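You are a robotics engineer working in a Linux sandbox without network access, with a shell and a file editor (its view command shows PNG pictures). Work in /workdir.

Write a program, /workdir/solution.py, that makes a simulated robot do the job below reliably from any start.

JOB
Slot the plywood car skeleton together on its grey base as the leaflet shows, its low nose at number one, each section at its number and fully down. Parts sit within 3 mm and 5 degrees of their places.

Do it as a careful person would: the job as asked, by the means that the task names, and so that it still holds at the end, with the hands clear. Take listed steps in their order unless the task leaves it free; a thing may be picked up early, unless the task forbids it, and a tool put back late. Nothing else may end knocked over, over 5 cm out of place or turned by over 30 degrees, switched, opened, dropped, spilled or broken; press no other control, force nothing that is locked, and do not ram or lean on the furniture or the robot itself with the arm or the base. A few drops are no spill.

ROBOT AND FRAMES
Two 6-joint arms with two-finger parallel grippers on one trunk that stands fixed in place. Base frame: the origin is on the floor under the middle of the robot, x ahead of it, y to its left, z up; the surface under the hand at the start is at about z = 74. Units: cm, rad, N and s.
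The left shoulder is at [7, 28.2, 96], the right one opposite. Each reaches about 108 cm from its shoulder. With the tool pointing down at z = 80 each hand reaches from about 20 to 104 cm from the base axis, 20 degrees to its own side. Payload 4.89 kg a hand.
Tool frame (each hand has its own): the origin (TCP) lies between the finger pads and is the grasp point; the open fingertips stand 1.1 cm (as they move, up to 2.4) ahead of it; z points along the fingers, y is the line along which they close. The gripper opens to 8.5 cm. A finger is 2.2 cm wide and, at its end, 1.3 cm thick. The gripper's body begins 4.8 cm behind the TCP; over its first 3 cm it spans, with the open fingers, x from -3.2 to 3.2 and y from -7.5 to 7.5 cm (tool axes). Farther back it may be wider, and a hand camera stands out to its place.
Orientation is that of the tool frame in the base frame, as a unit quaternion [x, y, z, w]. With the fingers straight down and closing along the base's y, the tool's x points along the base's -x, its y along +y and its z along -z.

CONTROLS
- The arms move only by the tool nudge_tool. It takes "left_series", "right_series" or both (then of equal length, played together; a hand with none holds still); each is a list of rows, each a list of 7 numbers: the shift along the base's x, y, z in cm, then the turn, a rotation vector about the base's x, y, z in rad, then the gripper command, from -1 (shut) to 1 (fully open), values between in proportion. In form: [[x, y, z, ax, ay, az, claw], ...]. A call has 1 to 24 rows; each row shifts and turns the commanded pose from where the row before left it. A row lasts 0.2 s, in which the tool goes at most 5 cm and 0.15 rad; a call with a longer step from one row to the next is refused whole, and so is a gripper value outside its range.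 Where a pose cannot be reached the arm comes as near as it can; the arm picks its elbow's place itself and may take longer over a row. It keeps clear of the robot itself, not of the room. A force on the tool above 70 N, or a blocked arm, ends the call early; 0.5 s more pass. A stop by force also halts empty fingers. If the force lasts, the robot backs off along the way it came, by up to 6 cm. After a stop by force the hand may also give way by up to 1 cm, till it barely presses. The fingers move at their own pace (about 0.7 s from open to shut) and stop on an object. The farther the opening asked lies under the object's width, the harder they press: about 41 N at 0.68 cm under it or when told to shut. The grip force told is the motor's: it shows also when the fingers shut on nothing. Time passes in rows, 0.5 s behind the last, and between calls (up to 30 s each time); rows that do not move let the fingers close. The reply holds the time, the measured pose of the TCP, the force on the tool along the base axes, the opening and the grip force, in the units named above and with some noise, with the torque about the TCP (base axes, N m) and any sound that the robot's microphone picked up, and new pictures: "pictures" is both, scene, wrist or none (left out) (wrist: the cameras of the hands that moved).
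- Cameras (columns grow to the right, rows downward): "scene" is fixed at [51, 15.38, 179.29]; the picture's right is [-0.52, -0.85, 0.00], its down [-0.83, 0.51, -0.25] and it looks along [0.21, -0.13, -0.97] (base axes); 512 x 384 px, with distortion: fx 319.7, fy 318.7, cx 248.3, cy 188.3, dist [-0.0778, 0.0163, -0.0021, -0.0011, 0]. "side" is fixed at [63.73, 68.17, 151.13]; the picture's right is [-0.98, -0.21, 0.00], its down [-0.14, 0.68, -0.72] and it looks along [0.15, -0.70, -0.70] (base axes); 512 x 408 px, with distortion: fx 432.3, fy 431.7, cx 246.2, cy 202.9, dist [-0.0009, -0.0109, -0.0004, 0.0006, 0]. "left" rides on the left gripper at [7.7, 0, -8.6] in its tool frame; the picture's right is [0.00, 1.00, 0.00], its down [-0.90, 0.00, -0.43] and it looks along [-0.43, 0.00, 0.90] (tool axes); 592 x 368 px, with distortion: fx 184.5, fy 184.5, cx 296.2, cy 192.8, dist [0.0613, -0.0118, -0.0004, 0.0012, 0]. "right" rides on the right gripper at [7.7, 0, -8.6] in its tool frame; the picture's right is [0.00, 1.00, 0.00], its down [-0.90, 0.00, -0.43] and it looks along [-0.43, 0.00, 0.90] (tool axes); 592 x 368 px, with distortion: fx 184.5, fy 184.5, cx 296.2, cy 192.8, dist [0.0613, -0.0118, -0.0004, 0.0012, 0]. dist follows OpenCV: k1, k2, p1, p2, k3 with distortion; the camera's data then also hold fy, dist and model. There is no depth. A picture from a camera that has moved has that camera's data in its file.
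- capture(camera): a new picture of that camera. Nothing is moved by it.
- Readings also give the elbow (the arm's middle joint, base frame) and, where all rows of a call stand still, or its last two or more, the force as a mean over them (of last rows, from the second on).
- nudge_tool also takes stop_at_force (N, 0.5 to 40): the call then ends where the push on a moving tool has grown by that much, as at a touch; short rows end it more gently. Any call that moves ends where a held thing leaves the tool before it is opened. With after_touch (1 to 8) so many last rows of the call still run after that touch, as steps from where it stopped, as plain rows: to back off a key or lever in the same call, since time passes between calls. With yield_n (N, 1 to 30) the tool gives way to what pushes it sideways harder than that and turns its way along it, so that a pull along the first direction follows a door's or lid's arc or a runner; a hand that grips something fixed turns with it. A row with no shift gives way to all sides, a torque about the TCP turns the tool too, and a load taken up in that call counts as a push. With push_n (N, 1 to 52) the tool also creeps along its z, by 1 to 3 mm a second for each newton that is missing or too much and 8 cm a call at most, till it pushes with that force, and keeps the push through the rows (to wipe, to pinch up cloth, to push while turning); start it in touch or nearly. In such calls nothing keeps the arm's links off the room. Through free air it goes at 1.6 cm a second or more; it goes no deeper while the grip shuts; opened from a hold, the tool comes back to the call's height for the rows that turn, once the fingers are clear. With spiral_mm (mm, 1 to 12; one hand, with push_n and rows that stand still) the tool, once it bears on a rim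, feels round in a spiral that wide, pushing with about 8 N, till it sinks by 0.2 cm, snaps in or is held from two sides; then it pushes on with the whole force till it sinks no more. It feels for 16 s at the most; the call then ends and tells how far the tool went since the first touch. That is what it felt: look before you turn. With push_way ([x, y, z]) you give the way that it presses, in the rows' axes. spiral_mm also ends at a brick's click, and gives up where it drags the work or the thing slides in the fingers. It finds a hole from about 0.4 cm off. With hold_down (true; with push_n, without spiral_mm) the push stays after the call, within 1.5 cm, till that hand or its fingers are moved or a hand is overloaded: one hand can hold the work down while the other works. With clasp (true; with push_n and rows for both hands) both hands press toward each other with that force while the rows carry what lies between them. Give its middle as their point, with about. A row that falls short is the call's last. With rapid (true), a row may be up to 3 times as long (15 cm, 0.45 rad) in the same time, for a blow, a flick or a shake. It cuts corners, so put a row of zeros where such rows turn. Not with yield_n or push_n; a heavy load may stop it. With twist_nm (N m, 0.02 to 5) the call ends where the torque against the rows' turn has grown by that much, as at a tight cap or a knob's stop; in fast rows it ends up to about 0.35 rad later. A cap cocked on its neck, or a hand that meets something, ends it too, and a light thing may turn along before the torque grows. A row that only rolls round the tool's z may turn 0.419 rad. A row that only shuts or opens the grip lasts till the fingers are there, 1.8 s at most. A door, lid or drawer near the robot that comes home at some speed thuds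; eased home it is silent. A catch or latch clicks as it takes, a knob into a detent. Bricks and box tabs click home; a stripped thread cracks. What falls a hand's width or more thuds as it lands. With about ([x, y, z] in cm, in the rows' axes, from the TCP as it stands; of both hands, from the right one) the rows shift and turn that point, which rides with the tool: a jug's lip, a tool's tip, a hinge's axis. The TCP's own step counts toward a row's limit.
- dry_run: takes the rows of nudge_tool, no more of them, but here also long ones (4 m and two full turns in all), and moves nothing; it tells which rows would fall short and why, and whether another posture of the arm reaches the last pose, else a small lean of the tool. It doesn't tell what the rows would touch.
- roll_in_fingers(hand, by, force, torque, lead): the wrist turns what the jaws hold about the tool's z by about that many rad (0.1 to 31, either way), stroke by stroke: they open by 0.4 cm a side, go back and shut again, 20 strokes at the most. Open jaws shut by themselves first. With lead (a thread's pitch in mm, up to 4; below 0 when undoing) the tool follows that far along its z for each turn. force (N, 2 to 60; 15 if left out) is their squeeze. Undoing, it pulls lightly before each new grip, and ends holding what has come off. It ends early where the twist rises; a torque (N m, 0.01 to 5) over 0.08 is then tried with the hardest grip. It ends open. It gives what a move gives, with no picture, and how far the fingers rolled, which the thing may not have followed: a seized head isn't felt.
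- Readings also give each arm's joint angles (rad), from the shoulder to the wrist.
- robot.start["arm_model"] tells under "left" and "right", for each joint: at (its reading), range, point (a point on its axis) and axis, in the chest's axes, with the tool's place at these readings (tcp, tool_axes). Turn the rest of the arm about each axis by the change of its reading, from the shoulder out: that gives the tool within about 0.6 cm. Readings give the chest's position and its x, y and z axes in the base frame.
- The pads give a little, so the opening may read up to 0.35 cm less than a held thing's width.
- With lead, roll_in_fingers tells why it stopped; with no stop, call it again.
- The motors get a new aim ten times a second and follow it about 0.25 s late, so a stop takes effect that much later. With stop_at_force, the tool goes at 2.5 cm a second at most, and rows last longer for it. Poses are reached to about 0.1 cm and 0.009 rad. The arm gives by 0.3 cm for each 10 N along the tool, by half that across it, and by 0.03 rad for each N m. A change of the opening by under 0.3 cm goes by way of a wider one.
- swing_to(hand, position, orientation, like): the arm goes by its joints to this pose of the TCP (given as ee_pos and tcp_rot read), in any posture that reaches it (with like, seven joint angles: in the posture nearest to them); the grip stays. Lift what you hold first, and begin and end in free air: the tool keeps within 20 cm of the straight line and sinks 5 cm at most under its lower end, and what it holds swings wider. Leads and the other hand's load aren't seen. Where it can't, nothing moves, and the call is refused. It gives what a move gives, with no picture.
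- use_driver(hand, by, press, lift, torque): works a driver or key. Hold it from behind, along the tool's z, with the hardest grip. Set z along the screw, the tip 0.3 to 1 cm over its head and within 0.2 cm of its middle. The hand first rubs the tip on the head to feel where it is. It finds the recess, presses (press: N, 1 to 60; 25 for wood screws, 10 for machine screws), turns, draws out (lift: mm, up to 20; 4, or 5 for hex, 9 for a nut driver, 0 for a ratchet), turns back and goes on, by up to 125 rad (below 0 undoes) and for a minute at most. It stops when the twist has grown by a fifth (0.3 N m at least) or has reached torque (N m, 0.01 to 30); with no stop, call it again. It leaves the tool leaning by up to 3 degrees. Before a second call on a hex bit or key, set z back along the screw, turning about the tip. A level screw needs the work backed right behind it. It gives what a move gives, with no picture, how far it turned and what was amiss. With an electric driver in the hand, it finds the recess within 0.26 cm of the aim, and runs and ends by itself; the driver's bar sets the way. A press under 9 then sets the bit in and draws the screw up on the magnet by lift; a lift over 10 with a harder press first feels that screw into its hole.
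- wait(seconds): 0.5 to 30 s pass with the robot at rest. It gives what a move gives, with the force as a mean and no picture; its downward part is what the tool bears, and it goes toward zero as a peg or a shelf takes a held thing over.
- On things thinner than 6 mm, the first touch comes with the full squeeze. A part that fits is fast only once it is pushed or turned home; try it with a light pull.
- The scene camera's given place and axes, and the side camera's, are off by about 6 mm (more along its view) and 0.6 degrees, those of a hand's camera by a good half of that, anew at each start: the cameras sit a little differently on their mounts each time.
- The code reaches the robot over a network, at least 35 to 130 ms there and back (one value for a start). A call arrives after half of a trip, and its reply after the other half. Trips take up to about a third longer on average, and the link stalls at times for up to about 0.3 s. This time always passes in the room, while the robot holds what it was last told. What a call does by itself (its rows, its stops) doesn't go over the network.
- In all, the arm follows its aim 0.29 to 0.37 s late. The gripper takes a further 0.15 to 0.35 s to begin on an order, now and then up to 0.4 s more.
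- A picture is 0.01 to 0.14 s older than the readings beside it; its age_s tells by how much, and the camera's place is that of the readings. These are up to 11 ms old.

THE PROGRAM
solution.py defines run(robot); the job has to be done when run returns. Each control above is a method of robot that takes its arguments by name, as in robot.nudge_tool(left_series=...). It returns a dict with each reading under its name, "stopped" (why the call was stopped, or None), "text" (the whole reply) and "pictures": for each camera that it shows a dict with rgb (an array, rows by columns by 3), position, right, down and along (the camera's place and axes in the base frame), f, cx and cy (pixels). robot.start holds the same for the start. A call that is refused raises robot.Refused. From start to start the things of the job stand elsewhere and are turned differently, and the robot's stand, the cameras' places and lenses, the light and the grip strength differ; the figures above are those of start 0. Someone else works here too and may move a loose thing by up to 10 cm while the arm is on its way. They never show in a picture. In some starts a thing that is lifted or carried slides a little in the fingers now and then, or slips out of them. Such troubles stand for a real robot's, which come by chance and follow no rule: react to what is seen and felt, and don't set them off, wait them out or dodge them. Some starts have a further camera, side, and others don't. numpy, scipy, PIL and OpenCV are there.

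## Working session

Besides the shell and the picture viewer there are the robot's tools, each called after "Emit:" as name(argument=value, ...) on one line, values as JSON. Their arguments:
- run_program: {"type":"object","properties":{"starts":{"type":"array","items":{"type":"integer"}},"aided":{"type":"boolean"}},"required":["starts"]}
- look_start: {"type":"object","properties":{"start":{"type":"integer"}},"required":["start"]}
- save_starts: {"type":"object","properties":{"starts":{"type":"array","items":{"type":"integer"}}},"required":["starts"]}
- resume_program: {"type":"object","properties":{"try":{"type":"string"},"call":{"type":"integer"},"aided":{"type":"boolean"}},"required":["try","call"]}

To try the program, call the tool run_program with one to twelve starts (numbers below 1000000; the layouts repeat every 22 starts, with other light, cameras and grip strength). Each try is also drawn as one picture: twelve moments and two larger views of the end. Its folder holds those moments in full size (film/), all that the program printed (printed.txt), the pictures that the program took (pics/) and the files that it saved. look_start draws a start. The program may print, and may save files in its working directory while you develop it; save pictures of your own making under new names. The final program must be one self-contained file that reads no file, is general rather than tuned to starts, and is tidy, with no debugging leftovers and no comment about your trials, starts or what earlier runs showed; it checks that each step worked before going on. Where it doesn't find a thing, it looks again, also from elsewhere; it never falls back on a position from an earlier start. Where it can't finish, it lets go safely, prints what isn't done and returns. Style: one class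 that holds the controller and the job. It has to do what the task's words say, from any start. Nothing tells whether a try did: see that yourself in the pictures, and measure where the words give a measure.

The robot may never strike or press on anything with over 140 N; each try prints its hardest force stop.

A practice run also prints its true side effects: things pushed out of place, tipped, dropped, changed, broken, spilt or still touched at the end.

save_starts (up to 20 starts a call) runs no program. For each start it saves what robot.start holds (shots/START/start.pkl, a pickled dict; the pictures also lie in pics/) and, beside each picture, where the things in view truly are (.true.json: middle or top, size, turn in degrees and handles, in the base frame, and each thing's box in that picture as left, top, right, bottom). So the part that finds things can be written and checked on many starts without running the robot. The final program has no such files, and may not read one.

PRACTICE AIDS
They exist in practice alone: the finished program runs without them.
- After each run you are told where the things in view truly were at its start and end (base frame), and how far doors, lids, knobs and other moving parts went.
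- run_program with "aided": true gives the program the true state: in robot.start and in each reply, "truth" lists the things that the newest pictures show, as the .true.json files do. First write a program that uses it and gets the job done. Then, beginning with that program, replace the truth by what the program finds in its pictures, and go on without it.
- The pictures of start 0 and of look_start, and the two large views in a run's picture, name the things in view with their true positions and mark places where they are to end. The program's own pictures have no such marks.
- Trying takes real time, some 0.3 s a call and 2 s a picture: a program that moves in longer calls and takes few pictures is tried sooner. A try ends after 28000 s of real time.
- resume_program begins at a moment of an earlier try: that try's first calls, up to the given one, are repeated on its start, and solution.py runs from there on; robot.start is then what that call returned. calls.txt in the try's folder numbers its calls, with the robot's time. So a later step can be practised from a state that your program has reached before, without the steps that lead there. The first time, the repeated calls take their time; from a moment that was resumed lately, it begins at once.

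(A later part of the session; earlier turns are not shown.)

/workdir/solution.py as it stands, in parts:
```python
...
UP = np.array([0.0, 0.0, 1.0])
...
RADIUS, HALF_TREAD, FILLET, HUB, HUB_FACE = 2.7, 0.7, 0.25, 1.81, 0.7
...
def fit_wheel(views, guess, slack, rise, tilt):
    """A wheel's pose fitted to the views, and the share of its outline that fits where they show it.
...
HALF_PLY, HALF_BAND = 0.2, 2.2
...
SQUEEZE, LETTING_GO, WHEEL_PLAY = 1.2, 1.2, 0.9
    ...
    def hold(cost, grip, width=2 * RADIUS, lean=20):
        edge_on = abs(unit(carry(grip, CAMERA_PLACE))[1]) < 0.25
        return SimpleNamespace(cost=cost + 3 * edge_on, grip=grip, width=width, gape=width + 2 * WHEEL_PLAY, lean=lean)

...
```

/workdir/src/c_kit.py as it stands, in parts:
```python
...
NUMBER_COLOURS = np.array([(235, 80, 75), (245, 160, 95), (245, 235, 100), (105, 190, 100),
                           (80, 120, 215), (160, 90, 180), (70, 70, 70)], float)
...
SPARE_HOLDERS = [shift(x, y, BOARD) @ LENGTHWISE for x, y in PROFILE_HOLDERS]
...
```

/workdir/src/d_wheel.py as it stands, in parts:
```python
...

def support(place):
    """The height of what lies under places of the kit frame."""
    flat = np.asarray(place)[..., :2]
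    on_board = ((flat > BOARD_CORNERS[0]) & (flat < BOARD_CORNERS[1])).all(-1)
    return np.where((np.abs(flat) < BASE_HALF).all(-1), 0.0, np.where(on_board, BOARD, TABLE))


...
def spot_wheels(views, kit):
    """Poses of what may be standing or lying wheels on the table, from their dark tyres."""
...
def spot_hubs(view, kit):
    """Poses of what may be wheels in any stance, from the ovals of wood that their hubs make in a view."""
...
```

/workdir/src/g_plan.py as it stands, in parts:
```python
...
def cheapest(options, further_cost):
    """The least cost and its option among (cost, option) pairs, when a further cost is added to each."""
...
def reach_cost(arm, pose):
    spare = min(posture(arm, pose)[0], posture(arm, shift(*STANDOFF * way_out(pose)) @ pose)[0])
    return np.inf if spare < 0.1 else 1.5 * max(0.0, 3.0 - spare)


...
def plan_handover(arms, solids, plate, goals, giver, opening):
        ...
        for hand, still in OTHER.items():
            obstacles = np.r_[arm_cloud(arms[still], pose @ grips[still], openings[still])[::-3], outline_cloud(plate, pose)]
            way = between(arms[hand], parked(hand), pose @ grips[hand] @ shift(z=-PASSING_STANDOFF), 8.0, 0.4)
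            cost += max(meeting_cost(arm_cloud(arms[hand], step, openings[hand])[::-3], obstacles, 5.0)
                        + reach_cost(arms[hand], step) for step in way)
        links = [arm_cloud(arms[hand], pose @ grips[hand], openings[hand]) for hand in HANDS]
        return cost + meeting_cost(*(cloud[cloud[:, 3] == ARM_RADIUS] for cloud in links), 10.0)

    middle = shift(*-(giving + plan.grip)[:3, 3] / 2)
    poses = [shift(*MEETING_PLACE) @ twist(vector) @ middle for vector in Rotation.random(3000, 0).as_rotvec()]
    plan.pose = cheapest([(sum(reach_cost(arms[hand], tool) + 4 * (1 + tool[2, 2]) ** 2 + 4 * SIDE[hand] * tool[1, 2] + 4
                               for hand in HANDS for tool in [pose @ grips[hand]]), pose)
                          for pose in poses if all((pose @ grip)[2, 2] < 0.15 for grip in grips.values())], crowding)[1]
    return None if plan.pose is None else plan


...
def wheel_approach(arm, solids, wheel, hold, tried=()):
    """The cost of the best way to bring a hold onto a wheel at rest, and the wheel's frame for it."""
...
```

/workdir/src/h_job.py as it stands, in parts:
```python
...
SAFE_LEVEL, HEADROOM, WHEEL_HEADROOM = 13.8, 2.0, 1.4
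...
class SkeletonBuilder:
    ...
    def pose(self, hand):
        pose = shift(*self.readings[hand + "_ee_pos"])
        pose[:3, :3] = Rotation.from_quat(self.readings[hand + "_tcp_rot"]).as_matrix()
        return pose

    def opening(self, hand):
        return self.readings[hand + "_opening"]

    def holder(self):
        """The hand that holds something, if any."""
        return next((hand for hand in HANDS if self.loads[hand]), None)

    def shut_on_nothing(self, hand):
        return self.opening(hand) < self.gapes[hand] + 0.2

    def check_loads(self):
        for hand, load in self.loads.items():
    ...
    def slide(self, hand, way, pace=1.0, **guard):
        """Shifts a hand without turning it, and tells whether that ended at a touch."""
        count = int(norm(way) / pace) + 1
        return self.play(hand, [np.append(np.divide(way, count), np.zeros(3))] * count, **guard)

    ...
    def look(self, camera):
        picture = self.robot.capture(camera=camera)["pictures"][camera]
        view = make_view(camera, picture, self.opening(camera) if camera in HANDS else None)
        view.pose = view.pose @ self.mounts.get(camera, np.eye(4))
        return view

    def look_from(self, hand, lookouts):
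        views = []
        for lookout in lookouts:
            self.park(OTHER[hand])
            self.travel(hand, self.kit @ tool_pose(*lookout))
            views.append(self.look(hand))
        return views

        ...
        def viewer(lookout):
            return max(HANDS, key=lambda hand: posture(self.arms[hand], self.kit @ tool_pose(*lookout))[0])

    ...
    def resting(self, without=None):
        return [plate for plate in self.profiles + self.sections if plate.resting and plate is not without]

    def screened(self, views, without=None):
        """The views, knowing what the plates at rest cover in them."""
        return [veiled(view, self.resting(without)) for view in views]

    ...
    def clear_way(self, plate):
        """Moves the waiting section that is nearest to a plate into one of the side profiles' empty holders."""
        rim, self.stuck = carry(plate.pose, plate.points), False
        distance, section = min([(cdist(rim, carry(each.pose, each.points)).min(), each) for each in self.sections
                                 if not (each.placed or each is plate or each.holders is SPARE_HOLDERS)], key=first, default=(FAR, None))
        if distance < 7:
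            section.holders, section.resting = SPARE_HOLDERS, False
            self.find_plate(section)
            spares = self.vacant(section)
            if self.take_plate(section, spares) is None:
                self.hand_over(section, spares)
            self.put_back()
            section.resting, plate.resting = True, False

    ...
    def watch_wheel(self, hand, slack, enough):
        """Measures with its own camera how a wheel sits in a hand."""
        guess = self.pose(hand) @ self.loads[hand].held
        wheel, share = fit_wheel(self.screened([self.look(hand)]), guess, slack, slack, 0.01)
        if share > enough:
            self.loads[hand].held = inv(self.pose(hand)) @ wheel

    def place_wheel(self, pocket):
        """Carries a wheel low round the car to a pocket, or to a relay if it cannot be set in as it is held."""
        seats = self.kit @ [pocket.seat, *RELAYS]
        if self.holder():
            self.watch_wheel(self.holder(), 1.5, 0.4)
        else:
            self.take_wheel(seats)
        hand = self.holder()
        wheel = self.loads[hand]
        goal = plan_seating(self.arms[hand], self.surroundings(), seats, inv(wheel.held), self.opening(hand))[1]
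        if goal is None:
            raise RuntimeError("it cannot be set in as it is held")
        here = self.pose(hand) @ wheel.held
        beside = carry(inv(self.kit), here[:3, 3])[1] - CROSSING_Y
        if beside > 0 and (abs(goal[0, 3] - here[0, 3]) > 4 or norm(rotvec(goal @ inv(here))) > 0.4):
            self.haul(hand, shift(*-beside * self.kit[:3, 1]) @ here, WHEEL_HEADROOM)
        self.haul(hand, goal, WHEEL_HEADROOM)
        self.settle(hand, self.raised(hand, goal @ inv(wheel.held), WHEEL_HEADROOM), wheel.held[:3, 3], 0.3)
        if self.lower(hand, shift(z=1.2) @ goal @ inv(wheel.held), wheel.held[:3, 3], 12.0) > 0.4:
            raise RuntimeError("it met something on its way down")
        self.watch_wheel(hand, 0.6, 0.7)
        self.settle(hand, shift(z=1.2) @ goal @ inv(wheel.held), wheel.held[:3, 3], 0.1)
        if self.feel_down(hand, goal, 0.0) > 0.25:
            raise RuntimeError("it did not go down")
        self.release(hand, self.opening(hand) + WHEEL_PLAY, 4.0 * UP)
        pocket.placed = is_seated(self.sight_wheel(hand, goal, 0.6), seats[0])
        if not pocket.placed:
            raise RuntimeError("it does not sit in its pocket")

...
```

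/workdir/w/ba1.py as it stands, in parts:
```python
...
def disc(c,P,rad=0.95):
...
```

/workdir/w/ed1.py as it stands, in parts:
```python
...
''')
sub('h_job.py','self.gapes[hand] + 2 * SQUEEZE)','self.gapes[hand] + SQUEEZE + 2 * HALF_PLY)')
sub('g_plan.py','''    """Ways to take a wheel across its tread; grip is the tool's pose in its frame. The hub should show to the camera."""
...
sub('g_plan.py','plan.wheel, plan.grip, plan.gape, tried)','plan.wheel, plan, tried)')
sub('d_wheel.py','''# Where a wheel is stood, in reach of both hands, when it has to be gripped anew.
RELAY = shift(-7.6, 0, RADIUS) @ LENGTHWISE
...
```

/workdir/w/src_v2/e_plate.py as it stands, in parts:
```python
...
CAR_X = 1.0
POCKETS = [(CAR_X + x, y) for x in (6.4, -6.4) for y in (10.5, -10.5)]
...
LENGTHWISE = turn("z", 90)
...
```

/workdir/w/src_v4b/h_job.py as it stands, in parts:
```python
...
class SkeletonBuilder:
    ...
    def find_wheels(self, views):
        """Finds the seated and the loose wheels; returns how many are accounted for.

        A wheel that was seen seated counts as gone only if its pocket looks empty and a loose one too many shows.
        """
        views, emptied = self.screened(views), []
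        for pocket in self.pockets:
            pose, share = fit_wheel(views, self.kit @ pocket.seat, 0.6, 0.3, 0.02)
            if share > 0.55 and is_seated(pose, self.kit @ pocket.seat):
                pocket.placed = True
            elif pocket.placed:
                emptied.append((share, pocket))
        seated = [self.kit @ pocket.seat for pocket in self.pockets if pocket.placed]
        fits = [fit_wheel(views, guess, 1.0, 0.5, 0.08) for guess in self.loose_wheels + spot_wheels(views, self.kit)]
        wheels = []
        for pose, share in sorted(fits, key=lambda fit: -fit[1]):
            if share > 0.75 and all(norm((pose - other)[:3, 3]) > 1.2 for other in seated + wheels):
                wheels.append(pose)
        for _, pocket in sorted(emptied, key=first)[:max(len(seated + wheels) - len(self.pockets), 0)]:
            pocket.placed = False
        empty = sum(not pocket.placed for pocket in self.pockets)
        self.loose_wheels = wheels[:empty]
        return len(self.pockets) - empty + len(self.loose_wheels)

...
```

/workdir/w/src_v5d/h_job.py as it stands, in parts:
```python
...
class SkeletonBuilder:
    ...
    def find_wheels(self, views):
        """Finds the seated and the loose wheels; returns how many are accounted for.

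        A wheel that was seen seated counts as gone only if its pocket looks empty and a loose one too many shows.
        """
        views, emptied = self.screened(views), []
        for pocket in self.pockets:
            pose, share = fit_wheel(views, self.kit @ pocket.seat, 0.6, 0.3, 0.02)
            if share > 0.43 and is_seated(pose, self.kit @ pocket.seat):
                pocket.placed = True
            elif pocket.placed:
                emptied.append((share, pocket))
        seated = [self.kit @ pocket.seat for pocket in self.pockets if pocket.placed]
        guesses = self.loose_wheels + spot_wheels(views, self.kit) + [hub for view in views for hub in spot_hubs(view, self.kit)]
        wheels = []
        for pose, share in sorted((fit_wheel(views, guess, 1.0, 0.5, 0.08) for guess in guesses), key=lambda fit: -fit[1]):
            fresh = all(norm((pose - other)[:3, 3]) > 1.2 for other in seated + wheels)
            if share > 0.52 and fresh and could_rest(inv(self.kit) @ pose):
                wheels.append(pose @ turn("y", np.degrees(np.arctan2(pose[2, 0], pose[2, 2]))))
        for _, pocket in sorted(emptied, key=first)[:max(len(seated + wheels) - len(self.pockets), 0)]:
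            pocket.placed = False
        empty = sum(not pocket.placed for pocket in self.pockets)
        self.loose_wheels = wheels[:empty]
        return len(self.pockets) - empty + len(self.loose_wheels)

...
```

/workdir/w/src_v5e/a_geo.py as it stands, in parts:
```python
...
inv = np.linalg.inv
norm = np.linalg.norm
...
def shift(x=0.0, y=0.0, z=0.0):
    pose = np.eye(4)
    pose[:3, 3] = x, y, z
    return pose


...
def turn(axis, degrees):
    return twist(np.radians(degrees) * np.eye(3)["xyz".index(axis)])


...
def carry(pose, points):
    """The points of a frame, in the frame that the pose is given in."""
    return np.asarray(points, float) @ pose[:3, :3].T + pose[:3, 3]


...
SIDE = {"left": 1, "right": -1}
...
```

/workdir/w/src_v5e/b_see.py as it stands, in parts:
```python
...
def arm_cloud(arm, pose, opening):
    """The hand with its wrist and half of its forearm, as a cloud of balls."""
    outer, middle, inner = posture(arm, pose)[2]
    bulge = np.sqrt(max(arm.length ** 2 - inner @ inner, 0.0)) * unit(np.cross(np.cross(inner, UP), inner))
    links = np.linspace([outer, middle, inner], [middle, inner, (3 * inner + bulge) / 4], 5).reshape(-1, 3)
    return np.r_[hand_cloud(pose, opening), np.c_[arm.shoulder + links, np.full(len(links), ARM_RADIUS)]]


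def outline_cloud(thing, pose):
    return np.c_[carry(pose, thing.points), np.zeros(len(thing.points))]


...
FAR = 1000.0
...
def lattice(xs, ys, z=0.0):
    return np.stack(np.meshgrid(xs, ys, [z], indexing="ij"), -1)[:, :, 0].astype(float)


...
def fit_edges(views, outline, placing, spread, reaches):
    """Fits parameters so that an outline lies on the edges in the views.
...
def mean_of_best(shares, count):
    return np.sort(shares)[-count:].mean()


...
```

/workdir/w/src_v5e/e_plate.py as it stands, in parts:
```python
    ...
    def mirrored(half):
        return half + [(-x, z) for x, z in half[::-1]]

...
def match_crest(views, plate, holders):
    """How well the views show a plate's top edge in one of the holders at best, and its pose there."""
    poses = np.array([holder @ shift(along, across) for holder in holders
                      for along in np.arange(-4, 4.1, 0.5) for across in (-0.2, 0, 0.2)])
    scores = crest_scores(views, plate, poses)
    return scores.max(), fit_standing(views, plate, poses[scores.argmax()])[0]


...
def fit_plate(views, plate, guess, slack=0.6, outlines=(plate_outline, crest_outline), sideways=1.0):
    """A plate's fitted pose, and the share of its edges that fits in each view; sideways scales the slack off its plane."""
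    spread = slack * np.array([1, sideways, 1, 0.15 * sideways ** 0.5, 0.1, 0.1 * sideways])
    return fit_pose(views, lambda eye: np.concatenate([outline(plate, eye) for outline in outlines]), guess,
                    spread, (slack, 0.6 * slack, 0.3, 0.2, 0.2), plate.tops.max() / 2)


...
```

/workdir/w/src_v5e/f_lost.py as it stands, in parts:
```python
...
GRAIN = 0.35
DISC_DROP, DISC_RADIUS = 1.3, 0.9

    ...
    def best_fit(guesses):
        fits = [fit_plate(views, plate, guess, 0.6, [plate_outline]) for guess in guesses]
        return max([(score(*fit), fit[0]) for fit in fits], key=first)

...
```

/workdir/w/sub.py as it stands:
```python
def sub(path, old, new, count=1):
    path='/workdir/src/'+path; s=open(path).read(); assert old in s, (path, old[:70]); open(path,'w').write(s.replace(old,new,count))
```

```bash
cd /workdir/w && cat > ed2.py <<'E'
from sub import sub
sub('h_job.py','''    def shut_on_nothing(self, hand):
        return self.opening(hand) < self.gapes[hand] + 0.2
''','''    def shut_on_nothing(self, hand):
        """Whether the fingers have closed farther than they would on what they were to hold."""
        return self.opening(hand) < self.gapes[hand] + (SQUEEZE / 2 if self.gapes[hand] else HALF_PLY)
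''')
sub('h_job.py','''        """Measures with its own camera how a wheel sits in a hand."""
        guess = self.pose(hand) @ self.loads[hand].held
        wheel, share = fit_wheel(self.screened([self.look(hand)]), guess, slack, slack, 0.01)
        if share > enough:
''','''        """Measures with its own camera how a wheel sits in a hand, if that holds it across its tread."""
        guess = self.pose(hand) @ self.loads[hand].held
        wheel, share = fit_wheel(self.screened([self.look(hand)]), guess, slack, slack, 0.01)
        if share > enough and self.opening(hand) > RADIUS:
''')
sub('h_job.py','''        if self.holder():
            self.watch_wheel(self.holder(), 1.5, 0.4)
''','''        if self.holder():
            self.slide(self.holder(), WHEEL_HEADROOM * UP, 0.5, stop_at_force=15)
            self.watch_wheel(self.holder(), 1.5, 0.4)
''')
E
python3 ed2.py; cd ..; ./mk.sh final; cat > w/lint.py <<'E'
import ast,re,collections
s=open('/workdir/solution.py').read(); t=ast.parse(s)
names=collections.Counter(re.findall(r'[A-Za-z_]\w*',s))
for n in ast.walk(t):
    if isinstance(n,(ast.FunctionDef,ast.ClassDef)):
        if names[n.name]<2 and n.name not in('run','__init__'): print('unused def',n.name)
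    if isinstance(n,ast.FunctionDef):
        loads={x.id for x in ast.walk(n) if isinstance(x,ast.Name) and isinstance(x.ctx,ast.Load)}
        st={x.id for x in ast.walk(n) if isinstance(x,ast.Name) and isinstance(x.ctx,ast.Store)}|{a.arg for a in n.args.args}
        for u in st-loads-{'_','self'}: print('unused local',n.name,u)
for n in t.body:
    if isinstance(n,(ast.Import,ast.ImportFrom)):
        for a in n.names:
            if names[a.asname or a.name]<2: print('unused import',a.name)
    if isinstance(n,ast.Assign):
        for x in ast.walk(n.targets[0]):
            if isinstance(x,ast.Name) and names[x.id]<2: print('unused const',x.id)
L=s.split('\n'); print(len(L),'lines; over 120:',sum(len(l)>120 for l in L),'max',max(map(len,L)))
E
python3 w/lint.py; awk 'length>120{print FILENAME":"FNR": "$0}' src/[a-h]_*.py
```

```text
1866 solution.py
unused const DISC_RADIUS
1867 lines; over 120: 27 max 137
src/b_see.py:230:     params, shares = fit_edges(views, outline, lambda params, view: inv(view.pose) @ pose(params), free @ spread, reaches)
src/e_plate.py:60:     return make_plate(f"section {number}", mirrored(notch + sill + top), mirrored(top), seats, NUMBER_COLOURS[number - 1])
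src/e_plate.py:119:     return fit_pose(views, lambda eye: crest_outline(plate, eye), guess, (0.7, 0.3, 0, 0, 0, 0.03), (0.4, 0.3, 0.2, 0.15))
src/e_plate.py:123:     """A plate's fitted pose, and the share of its edges that fits in each view; sideways scales the slack off its plane."""
src/e_plate.py:130:     """A held plate's pose within its own plane, searched for in a view of its face, and the share of its outline that fits."""
src/e_plate.py:132:     sheet = lattice(np.arange(-search - 18, search + 18, grain), np.arange(-search - 1, search + 13, grain))[..., [0, 2, 1]]
src/e_plate.py:142:         scores = sum(cv2.matchTemplate(rise.astype(np.float32), kernel, cv2.TM_CCORR) for rise, kernel in zip(rises, kernels))
src/f_lost.py:114:         return mean_of_best(shares * (facing > 0.12), 4) * all(norm((pose - other.pose)[:3, 3]) > 0.35 for other in others)
src/f_lost.py:120:     fit = best_fit([plate.pose] + [match_crest(views, plate, [holder])[1] for holder in kit @ [plate.home, plate.seats[0]]])
src/g_plan.py:165:             obstacles = np.r_[arm_cloud(arms[still], pose @ grips[still], openings[still])[::-3], outline_cloud(plate, pose)]
src/g_plan.py:174:     plan.pose = cheapest([(sum(reach_cost(arms[hand], tool) + 4 * (1 + tool[2, 2]) ** 2 + 4 * SIDE[hand] * tool[1, 2] + 4
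src/g_plan.py:222:     """The cost of standing a wheel that is held with a grip on the first of the seats that it can, and its frame there."""
src/g_plan.py:226:         cost, frame = min((wheel_approach(arm, solids, seat @ turn("z", flip) @ upright, hold) for flip in (0, 180)), key=first)
src/h_job.py:10: BASE_LOOKOUTS = {hand: [((-2, 26 * side, 22), -90 * side, 40), ((-3, 11 * side, 24), -90 * side, 0), ((-8, 6 * side, 22), 0, 0),
src/h_job.py:33:         self.pockets = [SimpleNamespace(name=f"the {'far' if x > CAR_X else 'near'} {'front' if y > 0 else 'rear'} wheel",
src/h_job.py:159:         """Goes down to a pose in stages, the last against a way, until it is there or touches; returns the height left."""
src/h_job.py:181:             torque = 100 * np.array(self.readings[hand + "_ft_torque"]) - np.cross(self.pose(hand)[:3, :3] @ point, force)
src/h_job.py:229:         """Sets down what a hand still holds: in a vacant holder of its own if the grip allows, else where it came from."""
src/h_job.py:263:         return [view for hand in hands for view in self.look_from(hand, [each for each in lookouts if viewer(each) == hand])]
src/h_job.py:315:         A wheel that was seen seated counts as gone only if its pocket looks empty and a loose one too many shows clearly.
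src/h_job.py:325:         guesses = self.loose_wheels + spot_wheels(views, self.kit) + [hub for view in views for hub in spot_hubs(view, self.kit)]
src/h_job.py:327:         for pose, share in sorted((fit_wheel(views, guess, 1.0, 0.5, 0.08) for guess in guesses), key=lambda fit: -fit[1]):
src/h_job.py:370:             plate.resting = score > 0.18 and all(norm((pose - other.pose)[:3, 3]) > 2.0 for other in self.resting(plate))
src/h_job.py:443:                 pose, shares = fit_plate([self.look(hand) for hand in HANDS], plate, self.pose(giver) @ plate.held, slack)
src/h_job.py:458:                                  if not (each.placed or each is plate or each.holders is SPARE_HOLDERS)], key=first, default=(FAR, None))
src/h_job.py:503:             plate.held = inv(self.pose(hand)) @ shift(z=carry(self.pose(hand), plate.held[:3, 3])[2] - goal[2, 3]) @ goal
src/h_job.py:619:         return [(stage, part) for stage in (self.profiles, self.pockets, self.sections) for part in stage if not part.placed]
```

```bash
cd /workdir && sed -n 56,145p src/b_see.py; sed -n 1,168p src/e_plate.py
```

```text
FAR = 1000.0


def make_view(camera, picture, opening=None):
    """A picture with its camera; for a hand's camera the fingers are masked out."""
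    pose = frame_at(picture["position"], picture["right"], picture["down"], picture["along"])
    view = SimpleNamespace(
        camera=camera, pose=pose, image=picture["rgb"].astype(np.float32),
        focal=np.array([picture["f"], picture.get("fy", picture["f"])]),
        centre=np.array([picture["cx"], picture["cy"]]), dist=picture.get("dist", np.zeros(5)))
    free = np.zeros(view.image.shape[:2], np.uint8)
    free[2:-2, 2:-2] = 1
    if opening is not None:
        lens = shift(*CAMERA_PLACE) @ turn("y", -CAMERA_SLANT) @ turn("z", 90)
        for box in gripper_boxes(opening)[:11]:
            corners = carry(inv(lens), list(product(*box.T)))
            cv2.fillConvexPoly(free, cv2.convexHull(pixels(view, corners).astype(np.int32)), 0)
        free = cv2.erode(free, np.ones((9, 9), np.uint8))
    view.free, view.depth = free.astype(np.float32), np.full(free.shape, FAR, np.float32)
    return view


def pixels(view, points):
    """Where points given in the camera's frame show in its picture."""
    flat = points[..., :2] / np.maximum(points[..., 2:], 0.45 * norm(points[..., :2], axis=-1, keepdims=True) + 1e-6)
    x, y = flat[..., 0], flat[..., 1]
    k1, k2, p1, p2, k3 = view.dist
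    r2 = x * x + y * y
    gain = 1 + r2 * (k1 + r2 * (k2 + r2 * k3))
    bent = np.stack([x * gain + 2 * p1 * x * y + p2 * (r2 + 2 * x * x),
                     y * gain + 2 * p2 * x * y + p1 * (r2 + 2 * y * y)], -1)
    return bent * view.focal + view.centre


def pixel_rays(view):
    """For each pixel, the direction in which it looks, in base axes."""
    places = (np.dstack(np.indices(view.free.shape)[::-1]) - view.centre) / view.focal
    flat = cv2.undistortPoints(places.reshape(-1, 1, 2), np.eye(3), np.array(view.dist, float))
    return unit(np.dstack([flat.reshape(places.shape), np.ones(view.free.shape)])) @ view.pose[:3, :3].T


def sample(image, places, border=cv2.BORDER_CONSTANT):
    """The image's values at pixel places, which may come in any shape."""
    flat = places.reshape(-1, 2).astype(np.float32)
    table = np.resize(flat, (len(flat) // 1024 + 1, 1024, 2))
    values = cv2.remap(image, table, None, cv2.INTER_LINEAR, borderMode=border)
    return values.reshape((-1,) + image.shape[2:])[:len(flat)].reshape(places.shape[:-1] + image.shape[2:])


def in_sight(view, places, ranges):
    """Whether nothing known covers what lies at these pixel places and ranges."""
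    return (sample(view.free, places) > 0.9) & (sample(view.depth, places) > ranges - 0.6)


def look_up(view, points):
    """The colours that a view shows at places in the base frame, and whether it shows them."""
    local = carry(inv(view.pose), points)
    places = pixels(view, local)
    return sample(view.image, places), in_sight(view, places, norm(local, axis=-1))


def depth_map(view, points, spread):
    """For each pixel, the range of the nearest of the points that show within a square around it."""
    local = carry(inv(view.pose), np.reshape(points, (-1, 3)))
    columns, rows = np.round(pixels(view, local)).astype(int).T + 1
    depth = np.full(np.add(view.free.shape, 2), FAR, np.float32)
    np.minimum.at(depth, (rows.clip(0, depth.shape[0] - 1), columns.clip(0, depth.shape[1] - 1)), norm(local, axis=1))
    return cv2.erode(depth[1:-1, 1:-1], np.ones((spread, spread)))


def veiled(view, plates):
    """The view with the plates standing in the way of what lies behind them."""
    faces = [carry(plate.pose, plate.face) for plate in plates] + [np.zeros((0, 3))]
    return altered(view, depth=depth_map(view, np.concatenate(faces), 5))


def lattice(xs, ys, z=0.0):
    return np.stack(np.meshgrid(xs, ys, [z], indexing="ij"), -1)[:, :, 0].astype(float)


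def circle(count):
    angles = np.arange(count) * 2 * np.pi / count
    return np.stack([np.cos(angles), np.sin(angles), 0 * angles], -1)


def chroma(colours):
    return colours - np.mean(colours, axis=-1, keepdims=True)




# -------------------------------------------------------------------- plates

HALF_PLY, HALF_BAND = 0.2, 2.2
CUT_EDGE, FACE = np.array([245.0, 215.0, 150.0]), np.array([170.0, 135.0, 85.0])
ROOF = np.array([(17, 4.6), (15.9, 5.8), (13.15, 6.75), (12.05, 7.0), (8.95, 7.75), (7.85, 8.2), (4.75, 10.2),
                 (3.65, 10.65), (0.55, 11.6), (-0.55, 11.75), (-3.65, 11.55), (-4.75, 11.4), (-7.85, 10.8),
                 (-8.95, 10.45), (-12.05, 9.2), (-13.15, 8.8), (-16.1, 7.6), (-16.99, 5.0)])
SLOT_FLOOR, SLOT_DEPTH, GAUGE = 4.0, 2.8, 3.0
# For each section: half its width, its height, its belt line, half its roof, and whether it has wheel arches.
SECTIONS = [(6.7, 5.6, 4.0, 5.4, True), (7.1, 6.6, 5.0, 5.7, True), (7.2, 9.3, 5.4, 4.8, False),
            (7.3, 10.6, 5.4, 4.8, False), (7.2, 10.3, 5.4, 4.8, False), (7.1, 9.5, 5.4, 4.8, True),
            (6.8, 7.8, 5.4, 4.8, True)]


def make_plate(name, corners, top, seats, colour=None):
    """A plate from its corners (counter-clockwise), its top line (by falling x) and its poses in the car.

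    pose is where it was last known to be, resting whether it is taken to be there now,
    home is where it last stood in a holder, holders are where it may be stood (both in the
    kit frame), and held is its pose in the tool frame of a hand.
    """
    points, along = [], []
    for start, end in zip(np.array(corners), np.roll(corners, -1, 0)):
        count = int(norm(end - start) / 0.4)
        points += [start + (end - start) * (k + 1) / (count + 1) for k in range(count)]
        along += [unit(end - start)] * count
    points, along = (np.insert(values, 1, 0.0, axis=1) for values in (points, along))
    outward = np.cross(along, -AXLE)
    xs, tops = np.array(top)[::-1].T
    crest = (outward[:, 2] > 0.6) & (points[:, 2] > np.interp(points[:, 0], xs, tops) - 0.1)
    face = lattice(np.arange(xs[0], xs[-1], 0.15), np.arange(0, tops.max(), 0.15))[..., [0, 2, 1]]
    return SimpleNamespace(name=name, colour=colour, seats=seats, xs=xs, tops=tops, feet=0 * xs, half=HALF_PLY,
                           points=points, along=along, outward=outward, crest=crest,
                           face=face[face[..., 2] < np.interp(face[..., 0], xs, tops)],
                           pose=None, home=None, holders=[], held=None, resting=False, placed=False, setbacks=[])


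def make_profile(name, side):
    corners = [(-17, 0), (17, 0)]
    for x, height in ROOF:
        slots = STATIONS[np.abs(STATIONS - x) < 0.6]
        cut = [(s + 0.23 * np.sign(x - s), z) for s in slots for z in (height - 0.8, SLOT_FLOOR)]
        corners += [(x, height)] + cut if np.all(x > slots) else cut[::-1] + [(x, height)]
    return make_plate(name, corners, ROOF, [shift(CAR_X + side * GAUGE) @ LENGTHWISE])


def make_section(number):
    width, height, belt, roof, arched = SECTIONS[number - 1]
    notch = [(GAUGE + side * half, z) for side in (-1, 1)
             for half, z in [(0.5, 0), (0.23, 0.7), (0.23, SLOT_DEPTH)][::-side]]
    sill = [(5.3, 0), (5.3, 3.8), (width, 3.8)] if arched else [(width - 0.5, 0), (width, 1.2)]
    top = [(width, belt), (width - 0.3, belt + 0.6), (roof, height - 0.45), (0.7 * roof, height)]

    def mirrored(half):
        return half + [(-x, z) for x, z in half[::-1]]

    seats = [shift(CAR_X, STATIONS[number - 1], SLOT_FLOOR - SLOT_DEPTH) @ turn("z", yaw) for yaw in (0, 180)]
    return make_plate(f"section {number}", mirrored(notch + sill + top), mirrored(top), seats, NUMBER_COLOURS[number - 1])


def plate_outline(plate, eye):
    """The outline of a plate against whatever lies behind it."""
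    facing = np.sum((eye - plate.points) * plate.outward, 1) > 0
    face = np.where(facing, -HALF_PLY, HALF_PLY) * np.sign(eye[1])
    return edge_points(plate.points + face[:, None] * AXLE, plate.along, plate.outward)


def crest_colours(plate):
    colours = np.tile(CUT_EDGE, (plate.crest.sum(), 1))
    if plate.colour is not None:
        colours[np.abs(plate.points[plate.crest, 0]) < HALF_BAND] = plate.colour
    return colours


def crest_outline(plate, eye):
    """The rims of a standing plate's light top edge, and the ends of its band or of its teeth."""
    points, along = plate.points[plate.crest], plate.along[plate.crest]
    seen = np.sum(unit(eye - points) * plate.outward[plate.crest], 1) > 0.3
    edges = [edge_points(points + HALF_PLY * side, along, side, FACE - crest_colours(plate))[seen]
             for side in (AXLE, -AXLE)]
    for side in (1, -1):
        ends = np.full(3, side * HALF_BAND) if plate.colour is not None else STATIONS - side * 0.55
        step = CUT_EDGE - plate.colour if plate.colour is not None else FACE - CUT_EDGE
        across = np.c_[ends, np.linspace(-0.08, 0.08, len(ends)), np.interp(ends, plate.xs, plate.tops)]
        edges.append(edge_points(across, AXLE, (side, 0, 0), step))
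    return np.concatenate(edges)


def crest_scores(views, plate, poses):
    """How much the views show the plate's top edge, and its colour, at each pose: about 0 to 1."""
    points, expected = plate.points[plate.crest], crest_colours(plate)
    band = (expected != CUT_EDGE).any(1)
    lines = np.array([points, points + 0.5 * AXLE, points - 0.5 * AXLE])
    total, weight = 0.0, 0.5
    for view in views:
        colours, shown = look_up(view, np.einsum("nij,lkj->lnki", poses[:, :3, :3], lines) + poses[:, None, :3, 3])
        ridge = np.clip(np.sum((colours[0] - colours[1:]) * unit(expected - FACE), -1) / 50, -1, 1).mean((0, 2))
        if band.any():
            change = colours[0][:, band].mean(1) - colours[0][:, ~band].mean(1)
            ridge = 0.5 * ridge + 0.5 * np.clip(1 - norm(change - (plate.colour - CUT_EDGE), axis=1)
                                                / norm(plate.colour - CUT_EDGE), -0.5, 1)
        share = shown.all(0).mean(1) > 0.8
        total, weight = total + share * ridge, weight + share
    return total / weight


def match_crest(views, plate, holders):
    """How well the views show a plate's top edge in one of the holders at best, and its pose there."""
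    poses = np.array([holder @ shift(along, across) for holder in holders
                      for along in np.arange(-4, 4.1, 0.5) for across in (-0.2, 0, 0.2)])
    scores = crest_scores(views, plate, poses)
    return scores.max(), fit_standing(views, plate, poses[scores.argmax()])[0]


def fit_standing(views, plate, guess):
    """A standing plate's pose fitted to its top edge, and the share of that which fits in each view."""
    return fit_pose(views, lambda eye: crest_outline(plate, eye), guess, (0.7, 0.3, 0, 0, 0, 0.03), (0.4, 0.3, 0.2, 0.15))


def fit_plate(views, plate, guess, slack=0.6, outlines=(plate_outline, crest_outline), sideways=1.0):
    """A plate's fitted pose, and the share of its edges that fits in each view; sideways scales the slack off its plane."""
    spread = slack * np.array([1, sideways, 1, 0.15 * sideways ** 0.5, 0.1, 0.1 * sideways])
    return fit_pose(views, lambda eye: np.concatenate([outline(plate, eye) for outline in outlines]), guess,
                    spread, (slack, 0.6 * slack, 0.3, 0.2, 0.2), plate.tops.max() / 2)


def fit_facing(view, plate, guess, search):
    """A held plate's pose within its own plane, searched for in a view of its face, and the share of its outline that fits."""
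    grain, pivot = 0.15, shift(*inv(plate.held)[:3, 3] * (1, 0, 1))
    sheet = lattice(np.arange(-search - 18, search + 18, grain), np.arange(-search - 1, search + 13, grain))[..., [0, 2, 1]]
    cells = np.round((plate.points[:, ::2] + (18, 1)) / grain).astype(int)
    kernels = np.zeros((2, int(36 / grain), int(14 / grain)), np.float32)
    kernels[:, cells[:, 0], cells[:, 1]] = np.abs(plate.outward[:, ::2].T)
    matches = []
    for angle in np.linspace(-8, 8, 17 if search <= 2 else 33) * search:
        frame = guess @ pivot @ turn("y", angle) @ inv(pivot)
        colours, shown = look_up(view, carry(frame, sheet))
        colours, shown = cv2.GaussianBlur(colours, None, 1), cv2.erode(shown.astype(np.uint8), np.ones((7, 7)))
        rises = [np.minimum(norm(rise, axis=2), 12) * shown for rise in np.gradient(colours, axis=(0, 1))]
        scores = sum(cv2.matchTemplate(rise.astype(np.float32), kernel, cv2.TM_CCORR) for rise, kernel in zip(rises, kernels))
        i, j = np.unravel_index(scores.argmax(), scores.shape)
        matches.append((scores[i, j], frame @ shift(i * grain - search, 0, j * grain - search)))
    return fit_pose([view], lambda eye: plate_outline(plate, eye), max(matches, key=first)[1],
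                    (0.5, 0, 0.5, 0, 0.1, 0), (0.4, 0.3, 0.2, 0.2))


def misfit(plate, pose, other):
    """How far apart a plate's outlines are at two poses, on average; a section may face either way."""
    return min(norm(carry(pose, plate.points) - carry(other @ turn("z", flip), plate.points), axis=1).mean()
               for flip in ((0,) if plate.colour is None else (0, 180)))


def sits_at(views, plate, goal):
    """Whether the views show a plate at its goal, rather than somewhere above it."""
    fits = [fit_plate(views, plate, shift(z=rise) @ goal, 0.6 + rise / 3, sideways=0.1) for rise in (0.0, 0.9, 1.8)]
    share, pose = max([(mean_of_best(shares, 2), pose) for pose, shares in fits], key=first)
    return share > 0.55 and misfit(plate, pose, goal) < TOLERANCE


# -------------------------------------------------------------------- solids

def block(pose, half_length, half, height):
    return SimpleNamespace(pose=pose, xs=np.array([-half_length, half_length]), tops=np.full(2, height),
                           feet=np.full(2, -FAR), half=half)
```

```bash
cd /workdir/w && cat > ed3.py <<'E'
from sub import sub
sub('f_lost.py','DISC_DROP, DISC_RADIUS = 1.3, 0.9','# How far under its top a section bears its coloured disc.\nDISC_DROP = 1.3')
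sub('b_see.py','''    params, shares = fit_edges(views, outline, lambda params, view: inv(view.pose) @ pose(params), free @ spread, reaches)
''','''    params, shares = fit_edges(views, outline, lambda params, view: inv(view.pose) @ pose(params),
                               free @ spread, reaches)
''')
sub('e_plate.py','''mirrored(top), seats, NUMBER_COLOURS[number - 1])''','''mirrored(top), seats,
                      NUMBER_COLOURS[number - 1])''')
sub('e_plate.py','''guess, (0.7, 0.3, 0, 0, 0, 0.03), (0.4, 0.3, 0.2, 0.15))''','''guess,
                    (0.7, 0.3, 0, 0, 0, 0.03), (0.4, 0.3, 0.2, 0.15))''')
sub('e_plate.py','''"""A plate's fitted pose, and the share of its edges that fits in each view; sideways scales the slack off its plane."""''',
'''"""A plate's fitted pose, and the share of its edges that fits in each view.

    slack is how far the guess may be off; sideways scales that for ways out of the plate's plane.
    """''')
sub('e_plate.py','''"""A held plate's pose within its own plane, searched for in a view of its face, and the share of its outline that fits."""''',
'''"""A held plate's pose in its own plane, searched for in a view of its face, and the share of it that fits."""''')
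sub('e_plate.py','''    sheet = lattice(np.arange(-search - 18, search + 18, grain), np.arange(-search - 1, search + 13, grain))[..., [0, 2, 1]]
''','''    sheet = lattice(np.arange(-search - 18, search + 18, grain),
                    np.arange(-search - 1, search + 13, grain))[..., [0, 2, 1]]
''')
sub('e_plate.py','''cv2.TM_CCORR) for rise, kernel in zip(rises, kernels))''','''cv2.TM_CCORR)
                     for rise, kernel in zip(rises, kernels))''')
sub('f_lost.py','''        return mean_of_best(shares * (facing > 0.12), 4) * all(norm((pose - other.pose)[:3, 3]) > 0.35 for other in others)
''','''        apart = all(norm((pose - other.pose)[:3, 3]) > 0.35 for other in others)
        return apart * mean_of_best(shares * (facing > 0.12), 4)
''')
sub('f_lost.py','''    fit = best_fit([plate.pose] + [match_crest(views, plate, [holder])[1] for holder in kit @ [plate.home, plate.seats[0]]])
''','''    stands = kit @ [plate.home, plate.seats[0]]
    fit = best_fit([plate.pose] + [match_crest(views, plate, [stand])[1] for stand in stands])
''')
sub('g_plan.py','''            obstacles = np.r_[arm_cloud(arms[still], pose @ grips[still], openings[still])[::-3], outline_cloud(plate, pose)]
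''','''            obstacles = np.r_[arm_cloud(arms[still], pose @ grips[still], openings[still])[::-3],
                              outline_cloud(plate, pose)]
''')
sub('g_plan.py','''    middle = shift(*-(giving + plan.grip)[:3, 3] / 2)
''','''    def strain(hand, tool):
        return reach_cost(arms[hand], tool) + 4 * (1 + tool[2, 2]) ** 2 + 4 * SIDE[hand] * tool[1, 2] + 4

    middle = shift(*-(giving + plan.grip)[:3, 3] / 2)
''')
sub('g_plan.py','''    plan.pose = cheapest([(sum(reach_cost(arms[hand], tool) + 4 * (1 + tool[2, 2]) ** 2 + 4 * SIDE[hand] * tool[1, 2] + 4
                               for hand in HANDS for tool in [pose @ grips[hand]]), pose)
                          for pose in poses if all((pose @ grip)[2, 2] < 0.15 for grip in grips.values())], crowding)[1]
''','''    plan.pose = cheapest([(sum(strain(hand, pose @ grips[hand]) for hand in HANDS), pose) for pose in poses
                          if all((pose @ grip)[2, 2] < 0.15 for grip in grips.values())], crowding)[1]
''')
sub('g_plan.py','''"""The cost of standing a wheel that is held with a grip on the first of the seats that it can, and its frame there."""''',
'''"""The cost of standing a wheel on the first of the seats that its grip allows, and its frame there."""''')
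sub('g_plan.py','''        cost, frame = min((wheel_approach(arm, solids, seat @ turn("z", flip) @ upright, hold) for flip in (0, 180)), key=first)
''','''        stances = [seat @ turn("z", flip) @ upright for flip in (0, 180)]
        cost, frame = min((wheel_approach(arm, solids, stance, hold) for stance in stances), key=first)
''')
sub('h_job.py','''BASE_LOOKOUTS = {hand: [((-2, 26 * side, 22), -90 * side, 40), ((-3, 11 * side, 24), -90 * side, 0), ((-8, 6 * side, 22), 0, 0),
                        ((-4, -5 * side, 23), 90 * side, 0), ((-22, 0, 18), 0, 40)] for hand, side in SIDE.items()}
''','''BASE_LOOKOUTS = {hand: [((-2, 26 * side, 22), -90 * side, 40), ((-3, 11 * side, 24), -90 * side, 0),
                        ((-8, 6 * side, 22), 0, 0), ((-4, -5 * side, 23), 90 * side, 0), ((-22, 0, 18), 0, 40)]
                 for hand, side in SIDE.items()}
''')
sub('h_job.py','''        self.pockets = [SimpleNamespace(name=f"the {'far' if x > CAR_X else 'near'} {'front' if y > 0 else 'rear'} wheel",
                                        seat=shift(x, y, RADIUS) @ LENGTHWISE, placed=False, setbacks=[])
                        for x, y in POCKETS]
''','''        self.pockets = [make_pocket(x, y) for x, y in POCKETS]
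''')
sub('d_wheel.py','''def support(place):''','''def make_pocket(x, y):
    name = f"the {'far' if x > CAR_X else 'near'} {'front' if y > 0 else 'rear'} wheel"
    return SimpleNamespace(name=name, seat=shift(x, y, RADIUS) @ LENGTHWISE, placed=False, setbacks=[])


def support(place):''')
sub('h_job.py','''"""Goes down to a pose in stages, the last against a way, until it is there or touches; returns the height left."""''',
'''"""Goes down to a pose in stages, the last against a way, or until it touches; returns the height left."""''')
sub('h_job.py','''            torque = 100 * np.array(self.readings[hand + "_ft_torque"]) - np.cross(self.pose(hand)[:3, :3] @ point, force)
            tipping = torque @ goal[:3, 1]
''','''            torque = 100 * np.array(self.readings[hand + "_ft_torque"])
            tipping = (torque - np.cross(self.pose(hand)[:3, :3] @ point, force)) @ goal[:3, 1]
''')
sub('h_job.py','''"""Sets down what a hand still holds: in a vacant holder of its own if the grip allows, else where it came from."""''',
'''"""Sets down what a hand still holds: in a vacant holder if the grip allows, else where it came from."""''')
sub('h_job.py','''        return [view for hand in hands for view in self.look_from(hand, [each for each in lookouts if viewer(each) == hand])]
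''','''        return [view for hand in hands
                for view in self.look_from(hand, [each for each in lookouts if viewer(each) == hand])]
''')
sub('h_job.py','''A wheel that was seen seated counts as gone only if its pocket looks empty and a loose one too many shows clearly.''',
'''A wheel that was seen seated counts as gone only if its pocket looks empty and a loose one too many shows.''')
sub('h_job.py','''        guesses = self.loose_wheels + spot_wheels(views, self.kit) + [hub for view in views for hub in spot_hubs(view, self.kit)]
''','''        guesses = self.loose_wheels + spot_wheels(views, self.kit)
        guesses += [hub for view in views for hub in spot_hubs(view, self.kit)]
        fits = [fit_wheel(views, guess, 1.0, 0.5, 0.08) for guess in guesses]
''')
sub('h_job.py','''sorted((fit_wheel(views, guess, 1.0, 0.5, 0.08) for guess in guesses), key=lambda fit: -fit[1]):''','''sorted(fits, key=lambda fit: -fit[1]):''')
sub('h_job.py','''            plate.resting = score > 0.18 and all(norm((pose - other.pose)[:3, 3]) > 2.0 for other in self.resting(plate))
''','''            apart = all(norm((pose - other.pose)[:3, 3]) > 2.0 for other in self.resting(plate))
            plate.resting = score > 0.18 and apart
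''')
sub('h_job.py','''                pose, shares = fit_plate([self.look(hand) for hand in HANDS], plate, self.pose(giver) @ plate.held, slack)
''','''                views = [self.look(hand) for hand in HANDS]
                pose, shares = fit_plate(views, plate, self.pose(giver) @ plate.held, slack)
''')
sub('h_job.py','''        distance, section = min([(cdist(rim, carry(each.pose, each.points)).min(), each) for each in self.sections
                                 if not (each.placed or each is plate or each.holders is SPARE_HOLDERS)], key=first, default=(FAR, None))
''','''        waiting = [each for each in self.sections if not (each.placed or each is plate or each.holders is SPARE_HOLDERS)]
        distance, section = min([(cdist(rim, carry(each.pose, each.points)).min(), each) for each in waiting],
                                key=first, default=(FAR, None))
''')
sub('h_job.py','''        waiting = [each for each in self.sections if not (each.placed or each is plate or each.holders is SPARE_HOLDERS)]
''','''        waiting = [each for each in self.sections
                   if not (each.placed or each is plate or each.holders is SPARE_HOLDERS)]
''')
sub('h_job.py','''            plate.held = inv(self.pose(hand)) @ shift(z=carry(self.pose(hand), plate.held[:3, 3])[2] - goal[2, 3]) @ goal
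''','''            height = carry(self.pose(hand), plate.held[:3, 3])[2] - goal[2, 3]
            plate.held = inv(self.pose(hand)) @ shift(z=height) @ goal
''')
sub('h_job.py','''        return [(stage, part) for stage in (self.profiles, self.pockets, self.sections) for part in stage if not part.placed]
''','''        stages = self.profiles, self.pockets, self.sections
        return [(stage, part) for stage in stages for part in stage if not part.placed]
''')
E
python3 ed3.py; cd ..; ./mk.sh final; python3 w/lint.py; ./mk.sh; rm -rf w/src_v5f; cp -r src w/src_v5f
```

```text
1894 solution.py
1895 lines; over 120: 0 max 120
1996 solution.py
```

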